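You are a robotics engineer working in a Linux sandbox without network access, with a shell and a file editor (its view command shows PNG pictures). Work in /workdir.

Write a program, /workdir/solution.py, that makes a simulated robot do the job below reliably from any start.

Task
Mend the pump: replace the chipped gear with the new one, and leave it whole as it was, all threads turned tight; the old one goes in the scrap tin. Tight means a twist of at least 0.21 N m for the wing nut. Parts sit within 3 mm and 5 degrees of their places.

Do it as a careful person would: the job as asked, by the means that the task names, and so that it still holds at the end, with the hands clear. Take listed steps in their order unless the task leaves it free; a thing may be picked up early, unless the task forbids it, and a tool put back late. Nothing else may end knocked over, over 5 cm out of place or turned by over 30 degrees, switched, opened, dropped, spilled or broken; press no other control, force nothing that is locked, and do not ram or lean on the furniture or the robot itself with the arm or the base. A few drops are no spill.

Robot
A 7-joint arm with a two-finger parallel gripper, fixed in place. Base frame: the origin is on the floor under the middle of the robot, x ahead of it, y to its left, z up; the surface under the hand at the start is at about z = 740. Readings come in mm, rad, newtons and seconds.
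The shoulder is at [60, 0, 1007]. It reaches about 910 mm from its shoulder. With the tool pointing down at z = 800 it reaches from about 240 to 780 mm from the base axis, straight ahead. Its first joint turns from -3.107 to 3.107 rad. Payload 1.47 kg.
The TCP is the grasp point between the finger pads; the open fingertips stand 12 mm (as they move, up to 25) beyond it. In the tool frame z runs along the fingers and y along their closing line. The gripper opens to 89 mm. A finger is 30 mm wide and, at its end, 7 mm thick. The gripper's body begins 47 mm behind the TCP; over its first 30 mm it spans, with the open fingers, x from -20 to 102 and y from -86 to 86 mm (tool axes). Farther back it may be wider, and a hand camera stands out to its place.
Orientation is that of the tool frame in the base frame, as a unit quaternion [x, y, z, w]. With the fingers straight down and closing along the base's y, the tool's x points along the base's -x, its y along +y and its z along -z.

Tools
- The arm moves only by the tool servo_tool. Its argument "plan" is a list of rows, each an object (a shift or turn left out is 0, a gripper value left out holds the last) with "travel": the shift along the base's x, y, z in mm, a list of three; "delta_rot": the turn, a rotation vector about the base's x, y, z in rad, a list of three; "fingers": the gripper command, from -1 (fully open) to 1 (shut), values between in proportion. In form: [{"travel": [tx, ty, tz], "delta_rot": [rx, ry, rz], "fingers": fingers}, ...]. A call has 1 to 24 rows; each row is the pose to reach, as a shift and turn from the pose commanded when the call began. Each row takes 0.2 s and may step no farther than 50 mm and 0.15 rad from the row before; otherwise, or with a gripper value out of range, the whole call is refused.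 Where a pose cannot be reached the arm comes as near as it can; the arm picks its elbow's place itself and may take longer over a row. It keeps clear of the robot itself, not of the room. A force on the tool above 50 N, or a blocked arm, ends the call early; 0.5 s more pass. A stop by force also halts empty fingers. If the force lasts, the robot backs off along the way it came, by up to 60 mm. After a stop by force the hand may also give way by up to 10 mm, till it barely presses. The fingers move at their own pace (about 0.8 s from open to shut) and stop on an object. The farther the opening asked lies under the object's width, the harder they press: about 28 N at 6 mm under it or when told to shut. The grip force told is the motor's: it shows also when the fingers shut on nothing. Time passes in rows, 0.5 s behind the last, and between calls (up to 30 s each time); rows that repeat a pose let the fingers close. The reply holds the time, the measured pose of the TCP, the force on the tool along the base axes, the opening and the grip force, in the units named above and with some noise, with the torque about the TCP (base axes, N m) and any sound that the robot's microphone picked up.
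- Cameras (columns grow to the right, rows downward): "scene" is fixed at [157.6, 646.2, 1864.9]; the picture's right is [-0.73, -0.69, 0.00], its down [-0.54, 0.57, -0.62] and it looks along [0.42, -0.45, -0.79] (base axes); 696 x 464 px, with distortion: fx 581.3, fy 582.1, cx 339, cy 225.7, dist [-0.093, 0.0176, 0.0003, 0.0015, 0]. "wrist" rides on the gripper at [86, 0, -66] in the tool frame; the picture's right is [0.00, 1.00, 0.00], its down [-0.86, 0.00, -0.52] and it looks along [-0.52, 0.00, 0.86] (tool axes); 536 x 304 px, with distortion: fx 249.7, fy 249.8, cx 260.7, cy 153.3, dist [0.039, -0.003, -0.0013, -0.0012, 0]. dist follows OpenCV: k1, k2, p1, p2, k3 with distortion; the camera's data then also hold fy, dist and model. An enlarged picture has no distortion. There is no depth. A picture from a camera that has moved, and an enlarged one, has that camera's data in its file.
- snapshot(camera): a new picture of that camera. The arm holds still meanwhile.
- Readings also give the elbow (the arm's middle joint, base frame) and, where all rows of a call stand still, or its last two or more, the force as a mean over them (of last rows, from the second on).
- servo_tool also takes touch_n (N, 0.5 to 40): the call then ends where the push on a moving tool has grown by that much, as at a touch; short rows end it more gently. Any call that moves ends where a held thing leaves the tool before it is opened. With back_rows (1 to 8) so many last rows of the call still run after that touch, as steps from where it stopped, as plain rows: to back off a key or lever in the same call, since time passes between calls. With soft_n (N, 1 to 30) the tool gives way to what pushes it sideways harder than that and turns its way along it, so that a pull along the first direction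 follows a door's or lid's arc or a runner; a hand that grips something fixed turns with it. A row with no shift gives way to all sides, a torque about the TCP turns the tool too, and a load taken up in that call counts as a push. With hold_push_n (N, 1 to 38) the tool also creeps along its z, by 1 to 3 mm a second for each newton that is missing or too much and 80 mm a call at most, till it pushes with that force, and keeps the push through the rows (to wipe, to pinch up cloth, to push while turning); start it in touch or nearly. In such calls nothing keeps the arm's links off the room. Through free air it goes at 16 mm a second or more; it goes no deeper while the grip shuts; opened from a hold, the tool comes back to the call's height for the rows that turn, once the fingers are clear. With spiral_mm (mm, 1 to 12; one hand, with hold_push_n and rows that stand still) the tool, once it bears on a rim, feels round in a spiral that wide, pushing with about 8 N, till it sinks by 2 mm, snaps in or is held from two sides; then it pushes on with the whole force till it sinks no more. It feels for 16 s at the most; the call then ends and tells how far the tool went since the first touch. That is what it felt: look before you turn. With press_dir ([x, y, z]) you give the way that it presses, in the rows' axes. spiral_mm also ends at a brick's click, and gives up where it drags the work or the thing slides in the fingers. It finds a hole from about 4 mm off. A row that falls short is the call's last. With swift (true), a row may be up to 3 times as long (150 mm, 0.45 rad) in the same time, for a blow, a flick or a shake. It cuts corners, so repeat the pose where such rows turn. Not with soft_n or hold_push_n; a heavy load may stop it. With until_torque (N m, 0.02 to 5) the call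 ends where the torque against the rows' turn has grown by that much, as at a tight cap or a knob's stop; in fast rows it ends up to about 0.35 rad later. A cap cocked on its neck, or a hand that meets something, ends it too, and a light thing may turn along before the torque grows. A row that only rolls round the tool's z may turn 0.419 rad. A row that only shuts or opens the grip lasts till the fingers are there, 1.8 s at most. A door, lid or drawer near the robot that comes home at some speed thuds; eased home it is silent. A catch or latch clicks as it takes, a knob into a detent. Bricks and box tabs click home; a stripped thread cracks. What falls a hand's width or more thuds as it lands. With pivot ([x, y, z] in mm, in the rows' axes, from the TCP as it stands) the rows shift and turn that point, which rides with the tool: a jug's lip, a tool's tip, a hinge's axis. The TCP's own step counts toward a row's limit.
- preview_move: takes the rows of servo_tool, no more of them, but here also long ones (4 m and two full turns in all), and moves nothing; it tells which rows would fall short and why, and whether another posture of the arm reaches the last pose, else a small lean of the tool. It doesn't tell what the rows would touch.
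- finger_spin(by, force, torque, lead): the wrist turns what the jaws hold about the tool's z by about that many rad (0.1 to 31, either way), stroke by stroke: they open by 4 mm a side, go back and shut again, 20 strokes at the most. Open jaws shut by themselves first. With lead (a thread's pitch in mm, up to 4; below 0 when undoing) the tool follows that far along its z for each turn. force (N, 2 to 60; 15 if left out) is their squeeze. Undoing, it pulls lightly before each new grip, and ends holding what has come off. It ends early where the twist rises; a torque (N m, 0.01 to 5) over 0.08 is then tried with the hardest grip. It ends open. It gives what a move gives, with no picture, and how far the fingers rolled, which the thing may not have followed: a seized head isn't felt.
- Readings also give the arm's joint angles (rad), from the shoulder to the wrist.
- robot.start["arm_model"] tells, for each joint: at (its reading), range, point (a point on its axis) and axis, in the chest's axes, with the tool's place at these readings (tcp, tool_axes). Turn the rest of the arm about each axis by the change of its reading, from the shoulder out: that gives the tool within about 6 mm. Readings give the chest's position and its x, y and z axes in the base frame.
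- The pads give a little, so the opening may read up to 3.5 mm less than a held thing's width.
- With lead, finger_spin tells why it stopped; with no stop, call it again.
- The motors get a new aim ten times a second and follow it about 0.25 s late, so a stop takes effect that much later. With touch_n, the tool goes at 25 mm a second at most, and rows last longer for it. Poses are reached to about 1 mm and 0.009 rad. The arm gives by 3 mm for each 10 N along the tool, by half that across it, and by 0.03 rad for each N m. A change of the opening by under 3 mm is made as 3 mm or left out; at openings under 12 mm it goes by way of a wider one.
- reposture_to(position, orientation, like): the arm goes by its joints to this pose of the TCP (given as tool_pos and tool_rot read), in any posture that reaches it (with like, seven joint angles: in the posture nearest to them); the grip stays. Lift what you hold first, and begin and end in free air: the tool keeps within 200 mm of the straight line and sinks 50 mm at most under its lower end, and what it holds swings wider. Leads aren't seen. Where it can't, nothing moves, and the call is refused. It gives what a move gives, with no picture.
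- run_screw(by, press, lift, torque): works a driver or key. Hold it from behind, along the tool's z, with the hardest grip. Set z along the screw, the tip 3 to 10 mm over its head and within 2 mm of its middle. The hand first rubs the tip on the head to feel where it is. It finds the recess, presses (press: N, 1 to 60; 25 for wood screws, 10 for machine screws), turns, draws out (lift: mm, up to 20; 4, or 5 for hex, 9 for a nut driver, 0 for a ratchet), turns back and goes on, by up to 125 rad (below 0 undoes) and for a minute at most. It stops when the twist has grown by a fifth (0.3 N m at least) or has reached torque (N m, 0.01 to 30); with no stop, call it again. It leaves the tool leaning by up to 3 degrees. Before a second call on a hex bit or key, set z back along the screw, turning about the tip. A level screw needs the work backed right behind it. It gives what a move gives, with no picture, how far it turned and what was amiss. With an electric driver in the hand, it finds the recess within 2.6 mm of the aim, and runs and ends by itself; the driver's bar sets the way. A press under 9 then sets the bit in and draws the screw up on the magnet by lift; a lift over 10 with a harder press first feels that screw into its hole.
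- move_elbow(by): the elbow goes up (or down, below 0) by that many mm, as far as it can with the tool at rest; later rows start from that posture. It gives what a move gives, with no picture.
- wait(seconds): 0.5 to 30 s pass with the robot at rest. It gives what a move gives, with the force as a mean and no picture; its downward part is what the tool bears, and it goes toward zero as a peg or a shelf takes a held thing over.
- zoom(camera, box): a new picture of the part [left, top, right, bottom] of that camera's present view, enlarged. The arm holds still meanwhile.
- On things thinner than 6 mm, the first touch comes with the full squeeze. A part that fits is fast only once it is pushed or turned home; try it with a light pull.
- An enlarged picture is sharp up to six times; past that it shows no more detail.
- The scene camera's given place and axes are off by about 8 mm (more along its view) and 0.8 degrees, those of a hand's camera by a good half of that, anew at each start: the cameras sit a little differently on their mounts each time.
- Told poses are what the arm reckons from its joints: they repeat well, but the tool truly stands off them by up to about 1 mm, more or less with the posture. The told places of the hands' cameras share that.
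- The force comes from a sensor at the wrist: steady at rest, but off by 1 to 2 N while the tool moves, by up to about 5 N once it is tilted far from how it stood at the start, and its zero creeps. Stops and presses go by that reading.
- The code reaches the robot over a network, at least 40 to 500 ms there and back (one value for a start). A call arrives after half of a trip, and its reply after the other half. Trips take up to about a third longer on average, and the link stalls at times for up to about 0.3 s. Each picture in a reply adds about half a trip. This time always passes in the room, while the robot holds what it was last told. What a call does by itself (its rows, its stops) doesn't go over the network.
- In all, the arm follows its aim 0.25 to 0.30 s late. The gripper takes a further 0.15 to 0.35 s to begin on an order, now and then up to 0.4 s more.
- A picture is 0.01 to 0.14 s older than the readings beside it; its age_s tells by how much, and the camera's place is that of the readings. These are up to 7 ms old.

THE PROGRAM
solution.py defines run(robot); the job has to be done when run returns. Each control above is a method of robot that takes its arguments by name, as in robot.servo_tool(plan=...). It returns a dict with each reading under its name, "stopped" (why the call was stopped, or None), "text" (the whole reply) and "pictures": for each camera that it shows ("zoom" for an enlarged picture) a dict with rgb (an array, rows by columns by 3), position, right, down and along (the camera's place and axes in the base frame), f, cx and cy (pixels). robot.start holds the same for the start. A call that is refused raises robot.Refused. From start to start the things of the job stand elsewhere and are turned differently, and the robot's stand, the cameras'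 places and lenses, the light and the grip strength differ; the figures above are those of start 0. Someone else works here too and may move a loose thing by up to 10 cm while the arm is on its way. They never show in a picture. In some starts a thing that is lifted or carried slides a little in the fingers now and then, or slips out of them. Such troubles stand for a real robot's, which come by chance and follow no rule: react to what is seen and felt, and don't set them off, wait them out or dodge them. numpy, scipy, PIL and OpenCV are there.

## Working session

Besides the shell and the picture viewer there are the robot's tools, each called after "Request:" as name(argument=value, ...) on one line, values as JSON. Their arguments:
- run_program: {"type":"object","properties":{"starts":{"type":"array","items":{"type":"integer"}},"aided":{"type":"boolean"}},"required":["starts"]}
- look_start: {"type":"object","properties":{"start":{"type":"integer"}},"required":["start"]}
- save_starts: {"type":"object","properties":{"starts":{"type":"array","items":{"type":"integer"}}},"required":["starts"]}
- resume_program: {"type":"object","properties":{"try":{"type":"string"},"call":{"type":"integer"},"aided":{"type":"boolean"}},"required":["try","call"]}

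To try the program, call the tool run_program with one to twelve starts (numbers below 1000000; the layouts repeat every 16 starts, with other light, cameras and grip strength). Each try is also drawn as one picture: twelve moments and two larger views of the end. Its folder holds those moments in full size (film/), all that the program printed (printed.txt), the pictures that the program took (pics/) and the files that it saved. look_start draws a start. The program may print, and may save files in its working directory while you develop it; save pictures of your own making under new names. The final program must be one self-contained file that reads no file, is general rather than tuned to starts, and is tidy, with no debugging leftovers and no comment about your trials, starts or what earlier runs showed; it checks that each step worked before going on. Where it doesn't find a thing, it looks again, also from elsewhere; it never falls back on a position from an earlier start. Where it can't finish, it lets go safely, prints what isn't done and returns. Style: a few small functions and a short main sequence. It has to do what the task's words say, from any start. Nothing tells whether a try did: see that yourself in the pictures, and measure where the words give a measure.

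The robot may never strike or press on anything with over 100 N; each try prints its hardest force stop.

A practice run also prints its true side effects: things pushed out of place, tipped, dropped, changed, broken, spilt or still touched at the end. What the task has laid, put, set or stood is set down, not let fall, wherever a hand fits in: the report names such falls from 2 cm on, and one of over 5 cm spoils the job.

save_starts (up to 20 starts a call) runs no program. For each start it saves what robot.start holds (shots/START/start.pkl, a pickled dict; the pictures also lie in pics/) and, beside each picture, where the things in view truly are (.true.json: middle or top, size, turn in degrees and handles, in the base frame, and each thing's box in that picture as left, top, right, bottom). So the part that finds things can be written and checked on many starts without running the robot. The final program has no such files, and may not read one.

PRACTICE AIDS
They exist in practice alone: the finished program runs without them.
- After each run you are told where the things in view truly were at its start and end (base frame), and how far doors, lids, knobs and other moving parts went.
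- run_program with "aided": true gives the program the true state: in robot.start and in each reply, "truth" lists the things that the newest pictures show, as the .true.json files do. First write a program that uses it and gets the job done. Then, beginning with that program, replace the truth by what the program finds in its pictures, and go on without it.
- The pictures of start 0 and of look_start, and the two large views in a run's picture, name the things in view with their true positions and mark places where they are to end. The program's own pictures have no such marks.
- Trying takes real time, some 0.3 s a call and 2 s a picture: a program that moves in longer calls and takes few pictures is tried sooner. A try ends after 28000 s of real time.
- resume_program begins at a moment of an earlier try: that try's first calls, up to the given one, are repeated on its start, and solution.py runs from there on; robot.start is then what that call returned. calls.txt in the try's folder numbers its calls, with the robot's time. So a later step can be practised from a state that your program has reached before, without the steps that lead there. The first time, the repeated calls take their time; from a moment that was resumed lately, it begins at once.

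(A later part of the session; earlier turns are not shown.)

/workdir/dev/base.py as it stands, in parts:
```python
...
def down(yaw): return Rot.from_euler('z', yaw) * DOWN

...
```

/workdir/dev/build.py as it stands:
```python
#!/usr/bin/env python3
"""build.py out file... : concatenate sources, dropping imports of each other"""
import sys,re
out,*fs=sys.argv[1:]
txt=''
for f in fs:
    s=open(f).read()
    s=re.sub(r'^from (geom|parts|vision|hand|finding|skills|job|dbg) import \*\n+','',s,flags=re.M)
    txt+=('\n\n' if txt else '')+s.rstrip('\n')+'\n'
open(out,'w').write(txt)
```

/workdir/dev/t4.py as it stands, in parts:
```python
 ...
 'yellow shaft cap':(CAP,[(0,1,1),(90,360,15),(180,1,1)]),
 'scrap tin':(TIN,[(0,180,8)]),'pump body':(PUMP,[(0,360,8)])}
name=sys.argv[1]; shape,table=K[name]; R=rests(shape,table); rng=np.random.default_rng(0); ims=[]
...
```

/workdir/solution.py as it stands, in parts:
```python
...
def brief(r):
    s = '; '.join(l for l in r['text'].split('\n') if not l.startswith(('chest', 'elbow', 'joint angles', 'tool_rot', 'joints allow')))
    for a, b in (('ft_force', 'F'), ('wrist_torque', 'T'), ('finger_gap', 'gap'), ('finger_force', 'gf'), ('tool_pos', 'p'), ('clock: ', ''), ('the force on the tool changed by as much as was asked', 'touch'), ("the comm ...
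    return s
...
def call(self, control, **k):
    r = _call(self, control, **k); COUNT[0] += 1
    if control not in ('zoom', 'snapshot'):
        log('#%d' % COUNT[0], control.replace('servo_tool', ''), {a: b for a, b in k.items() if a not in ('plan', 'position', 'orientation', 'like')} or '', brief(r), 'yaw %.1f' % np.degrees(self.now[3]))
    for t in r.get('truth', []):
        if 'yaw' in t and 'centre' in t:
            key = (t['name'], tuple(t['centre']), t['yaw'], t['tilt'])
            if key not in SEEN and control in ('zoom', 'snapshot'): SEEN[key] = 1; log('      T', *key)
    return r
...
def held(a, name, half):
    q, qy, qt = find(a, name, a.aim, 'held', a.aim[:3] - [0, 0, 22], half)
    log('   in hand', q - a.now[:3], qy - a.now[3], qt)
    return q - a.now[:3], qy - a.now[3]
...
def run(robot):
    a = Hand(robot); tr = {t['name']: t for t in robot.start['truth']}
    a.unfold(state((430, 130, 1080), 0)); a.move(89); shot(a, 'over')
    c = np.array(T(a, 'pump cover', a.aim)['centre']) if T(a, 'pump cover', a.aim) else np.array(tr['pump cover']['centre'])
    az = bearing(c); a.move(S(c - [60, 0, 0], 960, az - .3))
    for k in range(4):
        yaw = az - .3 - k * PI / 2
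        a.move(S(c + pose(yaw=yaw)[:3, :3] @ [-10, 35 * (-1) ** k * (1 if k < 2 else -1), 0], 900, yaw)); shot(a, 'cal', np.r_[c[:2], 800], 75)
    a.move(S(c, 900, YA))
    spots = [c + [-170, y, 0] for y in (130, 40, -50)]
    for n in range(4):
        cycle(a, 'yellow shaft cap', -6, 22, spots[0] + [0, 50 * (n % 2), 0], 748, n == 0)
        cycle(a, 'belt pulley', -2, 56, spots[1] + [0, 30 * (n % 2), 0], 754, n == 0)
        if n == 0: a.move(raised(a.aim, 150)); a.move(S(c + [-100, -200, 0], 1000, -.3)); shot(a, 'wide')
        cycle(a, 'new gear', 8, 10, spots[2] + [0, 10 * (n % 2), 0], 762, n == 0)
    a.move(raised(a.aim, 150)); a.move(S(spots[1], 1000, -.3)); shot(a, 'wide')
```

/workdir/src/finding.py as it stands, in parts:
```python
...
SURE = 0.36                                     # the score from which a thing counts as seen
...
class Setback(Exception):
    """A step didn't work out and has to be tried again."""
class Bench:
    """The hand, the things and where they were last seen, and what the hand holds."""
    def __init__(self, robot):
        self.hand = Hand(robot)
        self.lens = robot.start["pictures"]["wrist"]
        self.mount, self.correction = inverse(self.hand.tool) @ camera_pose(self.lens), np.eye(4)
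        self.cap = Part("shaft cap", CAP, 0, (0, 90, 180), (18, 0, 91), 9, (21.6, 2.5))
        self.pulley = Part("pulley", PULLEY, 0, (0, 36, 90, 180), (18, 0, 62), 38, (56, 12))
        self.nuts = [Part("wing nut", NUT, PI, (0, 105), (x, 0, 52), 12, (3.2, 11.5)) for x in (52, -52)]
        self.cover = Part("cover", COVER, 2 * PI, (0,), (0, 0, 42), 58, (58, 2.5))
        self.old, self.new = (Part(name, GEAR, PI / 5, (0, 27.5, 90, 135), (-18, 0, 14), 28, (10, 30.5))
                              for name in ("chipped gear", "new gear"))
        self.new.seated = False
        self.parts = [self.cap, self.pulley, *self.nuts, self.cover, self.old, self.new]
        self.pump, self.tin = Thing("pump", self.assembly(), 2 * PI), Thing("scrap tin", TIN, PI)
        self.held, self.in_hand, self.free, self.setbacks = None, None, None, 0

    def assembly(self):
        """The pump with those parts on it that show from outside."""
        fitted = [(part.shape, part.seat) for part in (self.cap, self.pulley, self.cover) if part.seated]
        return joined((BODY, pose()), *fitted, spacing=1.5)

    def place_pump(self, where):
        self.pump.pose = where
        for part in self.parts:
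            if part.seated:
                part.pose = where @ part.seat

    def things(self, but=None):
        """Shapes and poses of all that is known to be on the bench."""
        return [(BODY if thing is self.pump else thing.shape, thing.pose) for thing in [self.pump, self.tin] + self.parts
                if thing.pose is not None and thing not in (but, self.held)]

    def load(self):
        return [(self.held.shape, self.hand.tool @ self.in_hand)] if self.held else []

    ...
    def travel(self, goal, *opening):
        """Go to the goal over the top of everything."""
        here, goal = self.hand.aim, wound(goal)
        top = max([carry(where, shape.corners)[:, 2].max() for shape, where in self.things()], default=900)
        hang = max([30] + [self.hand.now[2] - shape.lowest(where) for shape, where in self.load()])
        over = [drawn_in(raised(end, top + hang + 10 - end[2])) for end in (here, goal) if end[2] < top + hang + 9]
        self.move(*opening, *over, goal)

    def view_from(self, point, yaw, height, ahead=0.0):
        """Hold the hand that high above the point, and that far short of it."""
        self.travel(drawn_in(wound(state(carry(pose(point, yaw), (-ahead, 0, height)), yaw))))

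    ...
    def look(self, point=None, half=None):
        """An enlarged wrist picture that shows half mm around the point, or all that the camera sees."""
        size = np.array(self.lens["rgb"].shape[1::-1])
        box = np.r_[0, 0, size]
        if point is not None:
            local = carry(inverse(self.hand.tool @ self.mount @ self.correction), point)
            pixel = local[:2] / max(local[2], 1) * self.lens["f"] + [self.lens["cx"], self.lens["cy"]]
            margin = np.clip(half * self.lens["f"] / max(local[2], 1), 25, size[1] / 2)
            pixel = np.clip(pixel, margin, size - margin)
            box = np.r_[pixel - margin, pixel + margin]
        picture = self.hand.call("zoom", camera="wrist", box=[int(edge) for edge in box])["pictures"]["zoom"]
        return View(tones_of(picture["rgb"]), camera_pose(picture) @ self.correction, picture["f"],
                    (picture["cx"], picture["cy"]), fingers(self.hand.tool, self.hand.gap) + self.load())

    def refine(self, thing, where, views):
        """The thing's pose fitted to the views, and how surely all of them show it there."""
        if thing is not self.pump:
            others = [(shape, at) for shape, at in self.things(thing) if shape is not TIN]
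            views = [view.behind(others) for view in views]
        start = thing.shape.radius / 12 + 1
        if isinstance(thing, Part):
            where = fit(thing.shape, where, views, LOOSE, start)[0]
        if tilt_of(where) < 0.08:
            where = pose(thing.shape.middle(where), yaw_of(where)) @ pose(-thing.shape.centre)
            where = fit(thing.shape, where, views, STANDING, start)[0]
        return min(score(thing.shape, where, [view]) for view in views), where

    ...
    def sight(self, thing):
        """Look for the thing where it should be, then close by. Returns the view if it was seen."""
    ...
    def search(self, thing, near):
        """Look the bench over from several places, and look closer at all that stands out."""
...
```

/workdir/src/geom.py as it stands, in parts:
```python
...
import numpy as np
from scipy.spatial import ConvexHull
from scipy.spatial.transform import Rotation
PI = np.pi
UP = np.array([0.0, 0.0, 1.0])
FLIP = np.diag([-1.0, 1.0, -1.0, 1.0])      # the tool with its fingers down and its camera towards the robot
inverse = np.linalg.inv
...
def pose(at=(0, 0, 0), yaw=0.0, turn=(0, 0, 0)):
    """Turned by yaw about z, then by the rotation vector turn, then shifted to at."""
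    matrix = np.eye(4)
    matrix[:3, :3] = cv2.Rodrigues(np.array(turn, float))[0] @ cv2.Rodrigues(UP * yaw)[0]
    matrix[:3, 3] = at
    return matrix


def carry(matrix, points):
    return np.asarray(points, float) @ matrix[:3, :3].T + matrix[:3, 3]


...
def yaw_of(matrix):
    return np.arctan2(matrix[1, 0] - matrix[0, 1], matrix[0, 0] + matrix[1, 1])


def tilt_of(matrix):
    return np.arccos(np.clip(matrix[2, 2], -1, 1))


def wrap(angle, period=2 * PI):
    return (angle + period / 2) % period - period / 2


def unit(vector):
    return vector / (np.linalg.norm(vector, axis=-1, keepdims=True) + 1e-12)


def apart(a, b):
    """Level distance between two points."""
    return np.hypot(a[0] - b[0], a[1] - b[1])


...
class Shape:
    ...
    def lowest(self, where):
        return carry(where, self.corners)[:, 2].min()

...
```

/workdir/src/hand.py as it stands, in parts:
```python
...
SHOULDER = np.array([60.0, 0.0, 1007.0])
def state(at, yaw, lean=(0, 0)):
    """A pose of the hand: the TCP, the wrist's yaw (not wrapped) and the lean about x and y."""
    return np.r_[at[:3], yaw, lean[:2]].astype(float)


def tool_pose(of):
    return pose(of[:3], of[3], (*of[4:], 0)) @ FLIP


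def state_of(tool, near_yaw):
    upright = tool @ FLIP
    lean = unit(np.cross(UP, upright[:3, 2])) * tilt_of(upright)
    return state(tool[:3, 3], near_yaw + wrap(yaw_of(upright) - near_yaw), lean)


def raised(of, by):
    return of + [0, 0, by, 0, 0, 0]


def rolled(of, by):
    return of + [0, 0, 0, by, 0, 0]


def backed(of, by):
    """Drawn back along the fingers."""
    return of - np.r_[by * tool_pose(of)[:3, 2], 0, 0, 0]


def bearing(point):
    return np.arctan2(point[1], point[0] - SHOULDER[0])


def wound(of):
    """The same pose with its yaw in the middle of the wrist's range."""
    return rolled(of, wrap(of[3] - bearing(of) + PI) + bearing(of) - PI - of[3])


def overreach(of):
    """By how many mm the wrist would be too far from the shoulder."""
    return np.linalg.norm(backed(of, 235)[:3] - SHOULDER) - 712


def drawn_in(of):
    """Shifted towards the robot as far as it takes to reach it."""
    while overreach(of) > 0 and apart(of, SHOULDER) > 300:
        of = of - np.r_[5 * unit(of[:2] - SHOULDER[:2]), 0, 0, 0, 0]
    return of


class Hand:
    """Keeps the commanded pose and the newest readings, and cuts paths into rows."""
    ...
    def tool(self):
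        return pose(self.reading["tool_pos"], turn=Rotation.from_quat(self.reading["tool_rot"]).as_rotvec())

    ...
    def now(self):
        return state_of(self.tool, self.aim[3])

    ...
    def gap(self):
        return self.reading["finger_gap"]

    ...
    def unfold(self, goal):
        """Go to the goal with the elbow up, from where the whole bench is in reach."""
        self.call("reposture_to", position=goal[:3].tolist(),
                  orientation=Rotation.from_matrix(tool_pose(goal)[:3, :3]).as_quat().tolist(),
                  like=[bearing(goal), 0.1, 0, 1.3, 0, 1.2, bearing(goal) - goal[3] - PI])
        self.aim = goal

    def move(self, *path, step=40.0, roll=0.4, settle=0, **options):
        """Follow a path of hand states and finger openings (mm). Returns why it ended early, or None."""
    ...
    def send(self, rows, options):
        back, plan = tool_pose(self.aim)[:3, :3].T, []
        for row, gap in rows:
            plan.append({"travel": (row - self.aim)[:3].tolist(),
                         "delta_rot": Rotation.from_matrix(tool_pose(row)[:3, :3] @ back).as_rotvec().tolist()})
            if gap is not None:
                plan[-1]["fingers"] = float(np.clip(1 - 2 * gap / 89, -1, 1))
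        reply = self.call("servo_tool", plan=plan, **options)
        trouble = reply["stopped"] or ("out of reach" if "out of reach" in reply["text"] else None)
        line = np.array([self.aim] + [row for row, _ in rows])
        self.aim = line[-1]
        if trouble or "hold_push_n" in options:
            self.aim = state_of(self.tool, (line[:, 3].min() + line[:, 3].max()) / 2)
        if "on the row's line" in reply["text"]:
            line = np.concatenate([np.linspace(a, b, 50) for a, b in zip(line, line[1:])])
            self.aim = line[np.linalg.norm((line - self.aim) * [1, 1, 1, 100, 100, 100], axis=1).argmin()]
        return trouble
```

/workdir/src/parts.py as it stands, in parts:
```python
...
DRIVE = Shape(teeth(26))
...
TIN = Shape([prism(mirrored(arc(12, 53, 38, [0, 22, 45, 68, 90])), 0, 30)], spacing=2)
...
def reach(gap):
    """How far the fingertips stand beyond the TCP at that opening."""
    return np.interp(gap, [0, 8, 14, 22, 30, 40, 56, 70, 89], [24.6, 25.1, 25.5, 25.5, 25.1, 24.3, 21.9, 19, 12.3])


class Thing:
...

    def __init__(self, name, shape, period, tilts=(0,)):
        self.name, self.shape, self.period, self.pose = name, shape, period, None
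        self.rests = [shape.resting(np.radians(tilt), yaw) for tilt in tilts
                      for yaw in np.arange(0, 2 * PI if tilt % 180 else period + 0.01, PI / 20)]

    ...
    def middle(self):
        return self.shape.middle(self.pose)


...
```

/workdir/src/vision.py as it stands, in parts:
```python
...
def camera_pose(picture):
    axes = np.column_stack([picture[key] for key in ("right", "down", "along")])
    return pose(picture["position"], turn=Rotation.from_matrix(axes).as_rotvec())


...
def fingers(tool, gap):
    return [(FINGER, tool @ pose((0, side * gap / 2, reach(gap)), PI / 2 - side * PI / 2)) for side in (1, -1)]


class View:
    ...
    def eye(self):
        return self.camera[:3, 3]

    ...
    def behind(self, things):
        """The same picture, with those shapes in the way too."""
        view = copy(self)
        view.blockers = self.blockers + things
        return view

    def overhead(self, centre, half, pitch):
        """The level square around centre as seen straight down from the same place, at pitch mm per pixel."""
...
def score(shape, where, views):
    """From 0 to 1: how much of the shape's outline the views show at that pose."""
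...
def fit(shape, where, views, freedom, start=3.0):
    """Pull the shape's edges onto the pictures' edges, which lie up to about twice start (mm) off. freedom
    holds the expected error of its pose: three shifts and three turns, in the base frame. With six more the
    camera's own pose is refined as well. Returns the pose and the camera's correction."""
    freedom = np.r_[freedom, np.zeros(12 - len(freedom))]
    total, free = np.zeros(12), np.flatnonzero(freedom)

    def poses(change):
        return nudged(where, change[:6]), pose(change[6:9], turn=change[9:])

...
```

```bash
cd /workdir && python - <<'E'
s=open('src/finding.py').read()
s=s.replace("fingers(self.hand.tool, self.hand.gap) + self.load())","fingers(self.hand.tool, self.hand.gap))")
s=s.replace('''        if thing is not self.pump:
            others = [(shape, at) for shape, at in self.things(thing) if shape is not TIN]
            views = [view.behind(others) for view in views]
''','''        others = [] if thing is self.pump else [pair for pair in self.things(thing) if pair[0] is not TIN]
        views = [view.behind(others + self.load()) for view in views]
''')
s=s.replace("self.held, self.in_hand, self.free, self.setbacks = None, None, None, 0","self.held, self.in_hand, self.chart, self.setbacks = None, None, None, 0")
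s+='''
    def find(self, thing, yaw, height=150):
        """Look at the thing from above, and search for it if it has gone. Returns the view."""
        if thing is self.pump:
            thing.shape = self.assembly()
        for _ in range(3):
            self.view_from(thing.middle, yaw, height)
            before, view = thing.middle, self.sight(thing)
            if view is None and self.held:
                raise Setback(f"the {thing.name} has gone from its place")
            if view is None:
                self.search(thing, np.r_[before[:2], self.pump.pose[2, 3] - 4])
            if thing is self.pump:
                self.place_pump(thing.pose)
            if view and apart(before, thing.middle) < 15:
                return view
        raise Setback(f"the {thing.name} doesn't stay put")

    def inspect(self):
        """Measure how the held part sits in the fingers."""
        shape, tool = self.held.shape, self.hand.tool
        view = self.look(shape.middle(tool @ self.in_hand), shape.radius + 6)
        view.camera, view.blockers = inverse(tool) @ view.camera, fingers(np.eye(4), self.hand.gap)
        fits = [fit(shape, pose((0, 0, slip)) @ self.in_hand, [view], [1, 0.4, 2.5, 0.005, 0.06, 0.1], 2)[0]
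                for slip in (0, -3, 3)]
        best = max(fits, key=lambda where: score(shape, where, [view]))
        if score(shape, best, [view]) > 0.25:
            self.in_hand = best

    def free_spot(self, part):
        """A bare, even place for the part, near the pump and well clear of everything."""
        tones, size = self.chart.tones, int(part.shape.radius) + 15
        disc = cv2.getStructuringElement(cv2.MORPH_ELLIPSE, (size, size))
        spread = sum(cv2.dilate(cv2.medianBlur(np.nan_to_num(sign * tones, nan=9), 5), disc) for sign in (1, -1)).max(2)
        spread += np.nan_to_num(abs(tones[..., 1] - np.nanmedian(tones[..., 1])))
        spots, spread = self.chart.plane[::5, ::5].reshape(-1, 3), spread[::5, ::5].ravel()
        taken = np.vstack([carry(where, shape.points[::20]) for shape, where in self.things()])
        room = KDTree(taken[:, :2]).query(spots[:, :2])[0] - part.shape.radius
        out, away = (np.linalg.norm((spots - point)[:, :2], axis=1) for point in (SHOULDER, self.pump.middle))
        cost = 400 * spread + away + 6 * np.maximum(70 - room, 0) + 10 * np.maximum(abs(out - 480) - 160, 0)
        return spots[np.argsort(cost)[8 * self.setbacks]]
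'''
open('src/finding.py','w').write(s)
s=open('src/geom.py').read()
s=s.replace("from scipy.spatial import ConvexHull","from scipy.spatial import ConvexHull, KDTree")
open('src/geom.py','w').write(s)
E
cat > src/skills.py <<'E'
from finding import *


# ---------------------------------------------------------------- choosing a pose for the hand

SPARE = 16                                      # how much wider than a part the fingers open


def hand_boxes(gap):
    """Low and high corners of boxes round one half of the hand, in the tool frame."""
    y, tip = gap / 2, reach(gap)
    return np.array([[(-15, y, tip - 12), (15, y + 7, tip)], [(-15, y, tip - 40), (15, y + 14, tip - 12)],
                     [(-20, y, -47), (20, y + 40, tip - 40)], [(-20, -1, -77), (102, 86, -47)],
                     [(-50, -1, -300), (105, 86, -77)]])


def easiest(bench, options, part, floor):
    """Of the (cost, tool pose) options the one that the arm reaches best without touching anything."""
    boxes = hand_boxes(part.width + SPARE)
    corners = np.array([corner for low, high in boxes for corner in product(*zip(low, high))])
    corners = np.vstack([corners, corners * [1, -1, 1]])
    points = np.vstack([carry(where, shape.points[::2]) for shape, where in bench.things(part)])
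    liked = yaw_of(bench.pump.pose) + PI + (0, -0.9, 0.9)[bench.setbacks % 3]
    ranked = []
    for cost, tool in options:
        goal = wound(state_of(tool, 0))
        lean = np.hypot(*goal[4:])
        if overreach(goal) < 0 and abs(goal[3] - bearing(goal) + PI) < 2.8 - lean and carry(tool, corners)[:, 2].min() > floor:
            ranked.append((cost + 3 * abs(wrap(goal[3] - liked)), goal))
    best, choice = np.inf, None
    for cost, goal in sorted(ranked, key=lambda pair: pair[0]):
        if cost >= best:
            break
        local = carry(inverse(tool_pose(goal)), points)
        local[:, 1] = abs(local[:, 1])
        clear = np.maximum(boxes[:, 0] - local[:, None], local[:, None] - boxes[:, 1]).max(2).min(1)
        cost += 0.2 * (np.maximum(3 - clear, 0) ** 2).sum()
        if cost < best:
            best, choice = cost, goal
    if choice is None:
        raise Setback(f"the hand can't get there with the {part.name}")
    return choice


def plan_grip(bench, part):
    """The hand's state for gripping the part where it is."""
    spins = (0, PI) if part.period > 1 else np.arange(20) * PI / 10
    options = [(60 * abs(pitch), part.pose @ pose(UP * (part.tips + 15 * abs(np.sin(pitch))), spin)
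                @ pose(turn=(0, pitch, 0)) @ pose(UP * reach(part.width)) @ FLIP)
               for spin in spins for pitch in (0, -0.25, 0.25, -0.5, 0.5)]
    return easiest(bench, options, part, part.shape.lowest(part.pose))


def plan_rest(bench, spots):
    """The hand's state for standing the held part on one of the spots, as upright as it goes."""
    part, hold = bench.held, inverse(bench.in_hand)
    square = pose(yaw=np.arctan2(hold[0, 1], hold[1, 1]))
    options = []
    for pitch, yaw in product(np.linspace(-0.6, 0.6, 13), np.arange(12) * PI / 6):
        turned = pose(yaw=yaw + yaw_of(bench.pump.pose)) @ pose(turn=(0, pitch, 0)) @ square
        turned[:3, 3] = -np.r_[part.shape.middle(turned)[:2], part.shape.lowest(turned)]
        options += [(60 * abs(pitch) + 0.1 * apart(spot, spots[0]), pose(spot) @ turned @ hold) for spot in spots]
    return easiest(bench, options, part, spots[0][2])


# ---------------------------------------------------------------- taking and putting down

def grasp(bench, part):
    """Look at the part from above and again from close by, and shut the fingers on it."""
    bench.move(part.width + SPARE)
    far = bench.find(part, plan_grip(bench, part)[3])
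    goal = plan_grip(bench, part)
    hold = inverse(part.pose) @ tool_pose(goal)
    if abs(goal[3] - bench.hand.aim[3]) > 0.4:
        bench.travel(backed(goal, 70))
    bench.move(backed(goal, 70), backed(goal, 34))
    sure, where = bench.refine(part, part.pose, [far, bench.look(part.middle, part.shape.radius + 8)])
    if sure < SURE - 0.06:
        raise Setback(f"the {part.name} has moved")
    part.pose, goal = where, state_of(where @ hold, goal[3])
    bench.move(backed(goal, 24))
    if bench.move(goal, step=5, settle=1, touch_n=5) and np.linalg.norm((bench.hand.now - goal)[:3]) > 3:
        raise Setback(f"something is in the way at the {part.name}")
    bench.move(0)
    if abs(bench.hand.gap - part.width) > 2:
        raise Setback(f"the fingers missed the {part.name}")


def take(bench, part):
    """Grip the part, free it and lift it."""
    grasp(bench, part)
    on_pump = apart(part.pose[:3, 3], (bench.pump.pose @ part.seat)[:3, 3]) < 5
    if part in bench.nuts and on_stud(bench, part):
        unscrew(bench, part)
    bench.in_hand = inverse(bench.hand.tool) @ part.pose
    bench.in_hand[1, 3] = 0
    bench.held, part.seated = part, False
    bench.move(raised(bench.hand.aim, 8 + part.slide * on_pump), step=6)
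    bench.move(drawn_in(raised(bench.hand.aim, 25)))
    bench.inspect()


def let_go(bench):
    part, bench.held = bench.held, None
    part.pose = bench.hand.tool @ bench.in_hand
    bench.move(part.width + SPARE, bench.hand.aim, backed(bench.hand.aim, 36), step=18)


def set_down(bench, spots):
    """Lower the held part on one of the spots till it touches, and let go."""
    goal = plan_rest(bench, spots)
    bench.travel(drawn_in(raised(goal, 40)))
    bench.move(raised(goal, 16))
    if not bench.move(raised(goal, -22), step=3, touch_n=3):
        raise Setback("there is nothing to set it on")
    let_go(bench)


def park(bench):
    set_down(bench, [bench.free_spot(bench.held)])


# ---------------------------------------------------------------- wing nuts

def on_stud(bench, nut):
    at = carry(inverse(bench.pump.pose), nut.pose[:3, 3])
    return apart(np.abs(at), np.abs(nut.seat[:3, 3])) < 3 and at[2] > 48


def is_fast(bench):
    """Whether what the fingers hold withstands a light pull."""
    hand, before = bench.hand, bench.hand.now[2]
    bench.move(raised(hand.aim, 3), settle=1)
    risen = hand.now[2] - before
    bench.move(raised(hand.aim, -3))
    return risen < 1.5


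def stroke(bench, nut, way, **options):
    """Turn the gripped nut by about half a turn, off (1) or on (-1), after a new grip if the wrist needs it."""
    hand = bench.hand
    end = bearing(hand.aim) - 3 + 1.6 * way
    if (end - hand.aim[3]) * way < 0.5:
        tips = max(nut.pose[2, 3] + nut.tips, bench.pump.pose[2, 3] + 65.3)
        grip = state((*nut.pose[:2, 3], tips + reach(nut.width)), hand.aim[3])
        again = rolled(grip, -way * PI)
        bench.move(14, raised(grip, 9), raised(again, 9), again, again, 0)
        if abs(hand.gap - nut.width) > 1.5:
            raise Setback("the fingers missed the wings")
    start = hand.aim[3]
    stopped = bench.move(rolled(hand.aim, end - start), **options)
    turned = hand.aim[3] - start
    nut.pose = pose(nut.pose[:3, 3] + UP * turned / (2 * PI), yaw_of(nut.pose) + turned)      # 1 mm pitch
    return stopped


def unscrew(bench, nut):
    for _ in range(20):
        if nut.pose[2, 3] > (bench.pump.pose @ nut.seat)[2, 3] + 4 and not is_fast(bench):
            return
        stroke(bench, nut, 1)
    raise Setback("the wing nut doesn't come off")


def tighten(bench):
    """Turn on in small steps till the twist is well over 0.21 N m. Returns whether it got there."""
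    twists = [0.0]
    for _ in range(14):
        bench.move(rolled(bench.hand.aim, -0.05), settle=1)
        twists.append(bench.hand.reading["wrist_torque"][2])
        if min(twists[-2:]) > 0.3:
            return True
    return False


def screw_on(bench, nut):
    """Turn the nut, which rests on its stud, down tight."""
    top, tight, caught = nut.pose[2, 3], (bench.pump.pose @ nut.seat)[2, 3], False
    for _ in range(24):
        if stroke(bench, nut, -1, until_torque=0.15, roll=0.4 if nut.pose[2, 3] > tight + 2 else 0.2) and tighten(bench):
            return
        caught = caught or is_fast(bench)
        if not caught:
            nut.pose[2, 3] = top
    raise Setback("the wing nut doesn't get tight")


# ---------------------------------------------------------------- fitting

def mesh(bench, view):
    """Turn the gear's seat so that its teeth fall between those of the drive gear."""
    starts = [bench.pump.pose @ pose((18, 0, 14.3), k * PI / 20) for k in range(4)]
    fits = [fit(DRIVE, where, [view], [0.3, 0.3, 0, 0, 0, 0.2], 2)[0] for where in starts]
    drive = max(fits, key=lambda where: score(DRIVE, where, [view]))
    bench.new.seat = pose(bench.new.seat[:3, 3], PI / 10 - yaw_of(inverse(bench.pump.pose) @ drive))


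def push_in(bench, goal, short):
    """Lower the held part towards the goal, feeling for the way if it stops more than short mm above it."""
    hand, sway = bench.hand, 4 / bench.held.shape.radius

    def arrives():
        bench.move(np.r_[hand.aim[:2], goal[2] - 5, hand.aim[3:]], step=3, touch_n=4)
        return hand.now[2] - goal[2] < short

    if arrives() or arrives():
        return
    for _ in range(2):
        bench.move(settle=2, hold_push_n=8, spiral_mm=3)
        if arrives():
            return
        bench.move(rolled(hand.aim, sway), rolled(hand.aim, -sway), hand.aim, roll=sway / 4, hold_push_n=4)
        if arrives():
            return
    bench.move(raised(hand.aim, bench.held.slide + 8), step=6)
    raise Setback(f"the {bench.held.name} doesn't go in")


def insert(bench, part):
    """Bring the held part over its seat and slide it down."""
    view = bench.find(bench.pump, yaw_of(bench.pump.pose) + PI)
    if part is bench.new:
        mesh(bench, view.behind(bench.load()))
    spins = np.arange(0, 2 * PI - 0.01, part.period if part in (bench.new, bench.cover) else PI / 10)
    seat = bench.pump.pose @ part.seat
    goal = easiest(bench, [(0, seat @ pose(yaw=spin) @ inverse(bench.in_hand)) for spin in spins], part, seat[2, 3] - 9)
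    bench.travel(raised(goal, part.slide + 20))
    bench.move(raised(goal, part.slide + 6), settle=1)
    push_in(bench, goal, 8 if part in (bench.cap, *bench.nuts) else 3.5)


def snap_on(bench):
    for force in (10, 15, 20):
        bench.move(raised(bench.hand.aim, -14), step=2, touch_n=force)
    if not is_fast(bench):
        raise Setback("the cap doesn't hold")
    bench.move(raised(bench.hand.aim, -8), step=2, touch_n=12)
E
cat > src/job.py <<'E'
from skills import *


# ---------------------------------------------------------------- the job

def calibrate(bench):
    """Find the pump, and from four views and a touch on its cap both its place and the camera's true one."""
    pump, hand = bench.pump, bench.hand
    bench.search(pump, np.array([600.0, 150.0, 750.0]))
    views = []
    for k, side in enumerate((35, -35, -35, 35)):
        yaw = bearing(pump.middle) - 0.3 - k * PI / 2
        bench.view_from(carry(pose(pump.middle, yaw), (0, side, 0)), yaw, 105, 10)
        views.append(bench.look(pump.middle, 75))
    loose = [6, 6, 6, 0.02, 0.02, 0.02]
    where, correction = fit(pump.shape, pump.pose, views, [5, 5, 3, 0, 0, 0.05] + loose, 6)
    top = state(carry(where, (18, 0, 107 + reach(0))), hand.aim[3])
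    bench.travel(raised(top, 14), 0)
    if not bench.move(raised(top, -12), step=2, touch_n=2):
        raise Setback("the pump isn't where it was seen")
    where[2, 3] += hand.now[2] - top[2]
    bench.move(raised(top, 30))
    where, correction = fit(pump.shape, where, views, [5, 5, 0, 0, 0, 0.05] + loose, 6)
    for view in views:
        view.camera = view.camera @ correction
    if min(score(pump.shape, where, [view]) for view in views) < SURE:
        raise Setback("the views of the pump disagree")
    bench.correction = bench.correction @ correction
    bench.place_pump(where)


def survey(bench):
    """Chart the bench before the pump, and find the tin and the new gear."""
    foot = bench.pump.pose[:3, 3] - 4 * UP
    before = foot - np.r_[170 * unit((foot - SHOULDER)[:2]), 0]
    bench.move(89)
    bench.view_from(before, bearing(before) - 0.3, 290, 60)
    bench.chart = bench.look().overhead(before, 300, 2.0)
    for thing in (bench.tin, bench.new):
        bench.search(thing, carry(bench.pump.pose, (-170, 0, -4)))


def take_off(bench, part):
    bench.find(bench.pump, yaw_of(bench.pump.pose) + PI)
    take(bench, part)
    park(bench)


def scrap(bench, gear):
    """Stand the gear in the tin and see that it is there."""
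    tin = bench.tin
    take(bench, gear)
    bench.find(tin, bearing(tin.middle) - 1.2, 190)
    set_down(bench, [carry(tin.pose, (x, y, 4)) for x in (0, -30, 30) for y in (0, -16, 16)])
    bench.find(gear, bearing(tin.middle) - 1.2)
    if (np.abs(carry(inverse(tin.pose), gear.middle)) > (55, 40, 35)).any():
        raise Setback("the chipped gear isn't in the tin")


def put_on(bench, part):
    """Fit the part to the pump, make it fast, and see that it sits right."""
    take(bench, part)
    while np.arccos(-bench.in_hand[2, 2].clip(-1, 1)) > 0.12:
        park(bench)
        take(bench, part)
    insert(bench, part)
    if part is bench.cap:
        snap_on(bench)
    if part in bench.nuts:
        bench.held, part.pose = None, bench.hand.tool @ bench.in_hand
        screw_on(bench, part)
        bench.held, bench.in_hand = part, inverse(bench.hand.tool) @ part.pose
    let_go(bench)
    if not bench.sight(part) or not sits(bench, part):
        raise Setback(f"the {part.name} doesn't sit right")
    part.seated = True


def sits(bench, part):
    off = inverse(bench.pump.pose @ part.seat) @ part.pose
    return np.linalg.norm(off[:3, 3]) < 2.5 and tilt_of(off) < 0.08


def free_hand(bench):
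    """After a setback: put down what is held, or else open the fingers and draw them back."""
    if bench.held:
        park(bench)
    else:
        bench.move(min(bench.hand.gap + SPARE, 89), bench.hand.aim, drawn_in(backed(bench.hand.aim, 40)))


def persist(bench, step, *arguments):
    """Do a step, again after each setback. Returns whether it worked."""
    for bench.setbacks in range(7):
        try:
            if bench.setbacks:
                free_hand(bench)
            bench.hand.call("move_elbow", by=150)
            step(bench, *arguments)
            return True
        except (Setback, bench.hand.robot.Refused) as setback:
            print(f"Setback: {setback}.")
    return False


def run(robot):
    bench = Bench(robot)
    bench.hand.unfold(state((430, 130, 1050), 0))
    outer = [bench.cap, bench.pulley, *bench.nuts, bench.cover]
    steps = ([("find the pump", calibrate), ("find the tin and the new gear", survey)]
             + [(f"take off the {part.name}", take_off, part) for part in outer]
             + [("put the chipped gear in the tin", scrap, bench.old)]
             + [(f"fit the {part.name}", put_on, part) for part in [bench.new, *outer[::-1]]])
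    while steps and persist(bench, *steps[0][1:]):
        steps.pop(0)
    persist(bench, free_hand)
    bench.hand.move(drawn_in(raised(bench.hand.aim, 80)))
    print("Not done: " + ", ".join(step[0] for step in steps) + "." if steps else "The pump is mended.")
E
cat > dev/dbg.py <<'E'
import pickle, time, traceback, builtins
LOG = open('log.txt', 'w', buffering=1)
def log(*a): builtins.print(*a, file=LOG)
def print(*a): builtins.print(*a); log('!!', *a)
def brief(r):
    s = '; '.join(l for l in r['text'].split('\n') if not l.startswith(('chest', 'elbow', 'joint angles', 'tool_rot', 'joints allow', 'mean force')))
    for a, b in (('ft_force', 'F'), ('wrist_torque', 'T'), ('finger_gap', 'gap'), ('finger_force', 'gf'), ('tool_pos', 'p'), ('clock: ', ''), ('the force on the tool changed by as much as was asked', 'touch'), ("the commanded pose now lies on the row's line, as far along as the tool got", 'online')): s = s.replace(a, b)
    return s
_call = Hand.call
COUNT = [0, 0]; TRUTH = []; DBG = {}
def call(self, control, **k):
    r = _call(self, control, **k); COUNT[0] += 1
    if r.get('truth'): TRUTH[:] = r['truth']
    if control not in ('zoom', 'snapshot'):
        n = self.now
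        log('#%d' % COUNT[0], control.replace('servo_tool', ''), {a: b for a, b in k.items() if a not in ('plan', 'position', 'orientation', 'like')} or '', brief(r), 'yaw %.0f lean %.0f j1 %.1f' % (np.degrees(n[3]), np.degrees(np.hypot(*n[4:])), self.reading['joint angles'][0]))
    else:
        COUNT[1] += 1; pic = r['pictures']['zoom']; b = DBG.get('bench')
        log('#%d' % COUNT[0], 'zoom d%03d' % COUNT[1])
        pickle.dump(dict(pic=pic, truth=r.get('truth'), last={k: v for k, v in self.reading.items() if k != 'pictures'}, correction=b.correction, state=snap(b)), open('d%03d.pkl' % COUNT[1], 'wb'))
    return r
Hand.call = call
KEYS = ['cap', 'pulley', 'nut0', 'nut1', 'cover', 'old', 'new', 'pump', 'tin']
def snap(b):
    ts = b.parts + [b.pump, b.tin]
    return dict(pose={k: t.pose for k, t in zip(KEYS, ts)}, seated={k: t.seated for k, t in zip(KEYS, b.parts)}, held=KEYS[ts.index(b.held)] if b.held else None, in_hand=b.in_hand)
NAMES = {'shaft cap': 'yellow shaft cap', 'pulley': 'belt pulley', 'cover': 'pump cover', 'pump': 'pump body'}
def versus(thing, where):
    m = thing.shape.middle(where) if thing.name != 'pump' else carry(where, (0, 0, 32))
    s = '%s at %s yaw %.1f tilt %.1f' % (thing.name, m.round(1), np.degrees(yaw_of(where)), np.degrees(tilt_of(where)))
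    ts = sorted([t for t in TRUTH if t['name'] == NAMES.get(thing.name, thing.name)], key=lambda t: np.linalg.norm(m - t['centre']))
    return s + (' | err %s yaw %s tilt %s' % ((m - ts[0]['centre']).round(1), ts[0]['yaw'], ts[0]['tilt']) if ts else '')
def wrap_method(name, after):
    f = getattr(Bench, name)
    def g(self, *a, **k):
        DBG['bench'] = self; t = time.process_time(); r = f(self, *a, **k); after(self, r, time.process_time() - t, *a); return r
    setattr(Bench, name, g)
wrap_method('__init__', lambda *a: None)
def _ref(b, r, t, thing, where, views):
    if DBG.get('rec') is None: log('    REFINE%d %.2f' % (len(views), r[0]), versus(thing, r[1]))
    else: DBG['rec'].append((round(float(r[0]), 2), int(np.degrees(tilt_of(r[1])))))
wrap_method('refine', _ref)
_recognise = Bench.recognise
def recognise(b, thing, view, centre, half):
    DBG['rec'] = []; t = time.process_time(); r = _recognise(b, thing, view, centre, half); rec = sorted(DBG.pop('rec'), reverse=True)[:4]
    log('    RECOG', r, thing.name, centre.round(), rec, '%.1fs' % (time.process_time() - t), versus(thing, thing.pose) if r else ''); return r
Bench.recognise = recognise
wrap_method('inspect', lambda b, r, t: log('    INHAND', b.in_hand[:3, 3].round(1), 'pitch %.1f' % np.degrees(np.arctan2(b.in_hand[0, 2], -b.in_hand[2, 2])), versus(b.held, b.hand.tool @ b.in_hand)))
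wrap_method('free_spot', lambda b, r, t, p: log('    SPOT', r.round(), '%.1fs' % t))
wrap_method('place_pump', lambda b, r, t, w: log('    PUMP', versus(b.pump, w), b.correction[:3, 3].round(1)))
_persist = persist
def persist(bench, step, *a):
    log('=====', step.__name__, *[x.name for x in a]); return _persist(bench, step, *a)
_run = run
def run(robot):
    try: _run(robot)
    except Exception: log(traceback.format_exc()); raise
E
cat > dev/mk.sh <<'E'
#!/bin/sh
cd /workdir; python dev/build.py solution.py src/geom.py src/parts.py src/vision.py src/hand.py src/finding.py src/skills.py src/job.py "$@"
python -m pyflakes solution.py 2>/dev/null; wc -l solution.py
E
chmod +x dev/mk.sh; dev/mk.sh dev/dbg.py; cd /tmp && python -c "
import time;t=time.time()
exec(open('/workdir/solution.py').read());print(time.time()-t)"
```

```text
1120 solution.py
0.6077859401702881
```

Request:
run_program(starts=[0,1], aided=true)

```text
start 0: the program ran to its end; ended at 524 s after 408 calls; force stops 0; side effects: none; picture: runs/015_start0/film.png
truly, at the start (base frame, mm): new gear middle [545.0, -81.0, 774.0], turned -129.0 degrees; pump cover middle [585.0, 180.0, 804.0], turned -90.0 degrees; belt pulley middle [585.0, 198.0, 828.0], turned -90.0 degrees; wing nut middle [585.0, 232.0, 813.0], turned -90.0 degrees; wing nut middle [585.0, 128.0, 813.0], turned -90.0 degrees; yellow shaft cap middle [585.0, 198.0, 851.0], turned -90.0 degrees; tin top [690.0, -70.0, 756.0], turned -90.0 degrees; pump body middle [585.0, 180.0, 784.0], turned -90.0 degrees; pump parts board middle [625.0, 180.0, 751.0], turned -90.0 degrees; scrap tin middle [690.0, -70.0, 767.0], turned -90.0 degrees
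truly, at the end (base frame, mm): drive gear middle [581.0, 207.0, 809.0], turned -88.0 degrees; new gear middle [545.0, -81.0, 774.0], turned -129.0 degrees; pump cover middle [582.0, 190.0, 804.0], turned -88.0 degrees; belt pulley middle [404.0, 165.0, 754.0], turned -85.0 degrees; wing nut middle [580.0, 242.0, 813.0], turned -90.0 degrees; wing nut middle [584.0, 138.0, 813.0], turned -88.0 degrees; yellow shaft cap middle [554.0, 356.0, 760.0], turned -86.0 degrees; tin top [690.0, -70.0, 756.0], turned -90.0 degrees; pump body middle [582.0, 190.0, 784.0], turned -88.0 degrees; pump parts board middle [625.0, 180.0, 751.0], turned -90.0 degrees; gear pump leaflet middle [893.0, 167.0, 873.0], turned -90.0 degrees; scrap tin middle [690.0, -70.0, 767.0], turned -90.0 degrees
Setback: the wing nut is nowhere to be seen.
Setback: the wing nut slipped out of the fingers.
Setback: the wing nut is nowhere to be seen.
Setback: the wing nut is nowhere to be seen.
Setback: the wing nut is nowhere to be seen.
Setback: the wing nut is nowhere to be seen.
Setback: the wing nut is nowhere to be seen.
Not done: take off the wing nut, take off the wing nut, take off the cover, put the chipped gear in the tin, fit the new gear, fit the cover, fit the wing nut, fit the wing nut, fit the pulley, fit the shaft cap.

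start 1: the program ran to its end; ended at 305 s after 187 calls; force stops 0; side effects: none; picture: runs/015_start1/film.png
truly, at the start (base frame, mm): new gear middle [553.0, 67.0, 773.0], turned 121.0 degrees; pump cover middle [635.0, 230.0, 804.0], turned -90.0 degrees; belt pulley middle [635.0, 248.0, 828.0], turned -90.0 degrees; wing nut middle [635.0, 282.0, 813.0], turned -90.0 degrees; wing nut middle [635.0, 178.0, 813.0], turned -90.0 degrees; yellow shaft cap middle [635.0, 248.0, 851.0], turned -90.0 degrees; tin top [740.0, -20.0, 756.0], turned -90.0 degrees
truly, at the end (base frame, mm): drive gear middle [634.0, 247.0, 809.0], turned -90.0 degrees; new gear middle [553.0, 67.0, 773.0], turned 121.0 degrees; pump cover middle [634.0, 230.0, 804.0], turned -90.0 degrees; belt pulley middle [457.0, 237.0, 754.0], turned -85.0 degrees; wing nut middle [595.0, -67.0, 761.0], turned 87.0 degrees; wing nut middle [635.0, 178.0, 813.0], turned -90.0 degrees; yellow shaft cap middle [557.0, 387.0, 760.0], turned -89.0 degrees; tin top [740.0, -20.0, 756.0], turned -90.0 degrees; scrap tin middle [740.0, -20.0, 767.0], turned -90.0 degrees; pump body middle [634.0, 230.0, 784.0], turned -90.0 degrees; pump parts board middle [675.0, 230.0, 751.0], turned -90.0 degrees
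Setback: the fingers missed the wing nut.
Setback: the fingers missed the wing nut.
Setback: the fingers missed the wing nut.
Setback: the fingers missed the wing nut.
Setback: the fingers missed the wing nut.
Setback: the fingers missed the wing nut.
Setback: the wing nut slipped out of the fingers.
Not done: take off the wing nut, take off the wing nut, take off the cover, put the chipped gear in the tin, fit the new gear, fit the cover, fit the wing nut, fit the wing nut, fit the pulley, fit the shaft cap.
```

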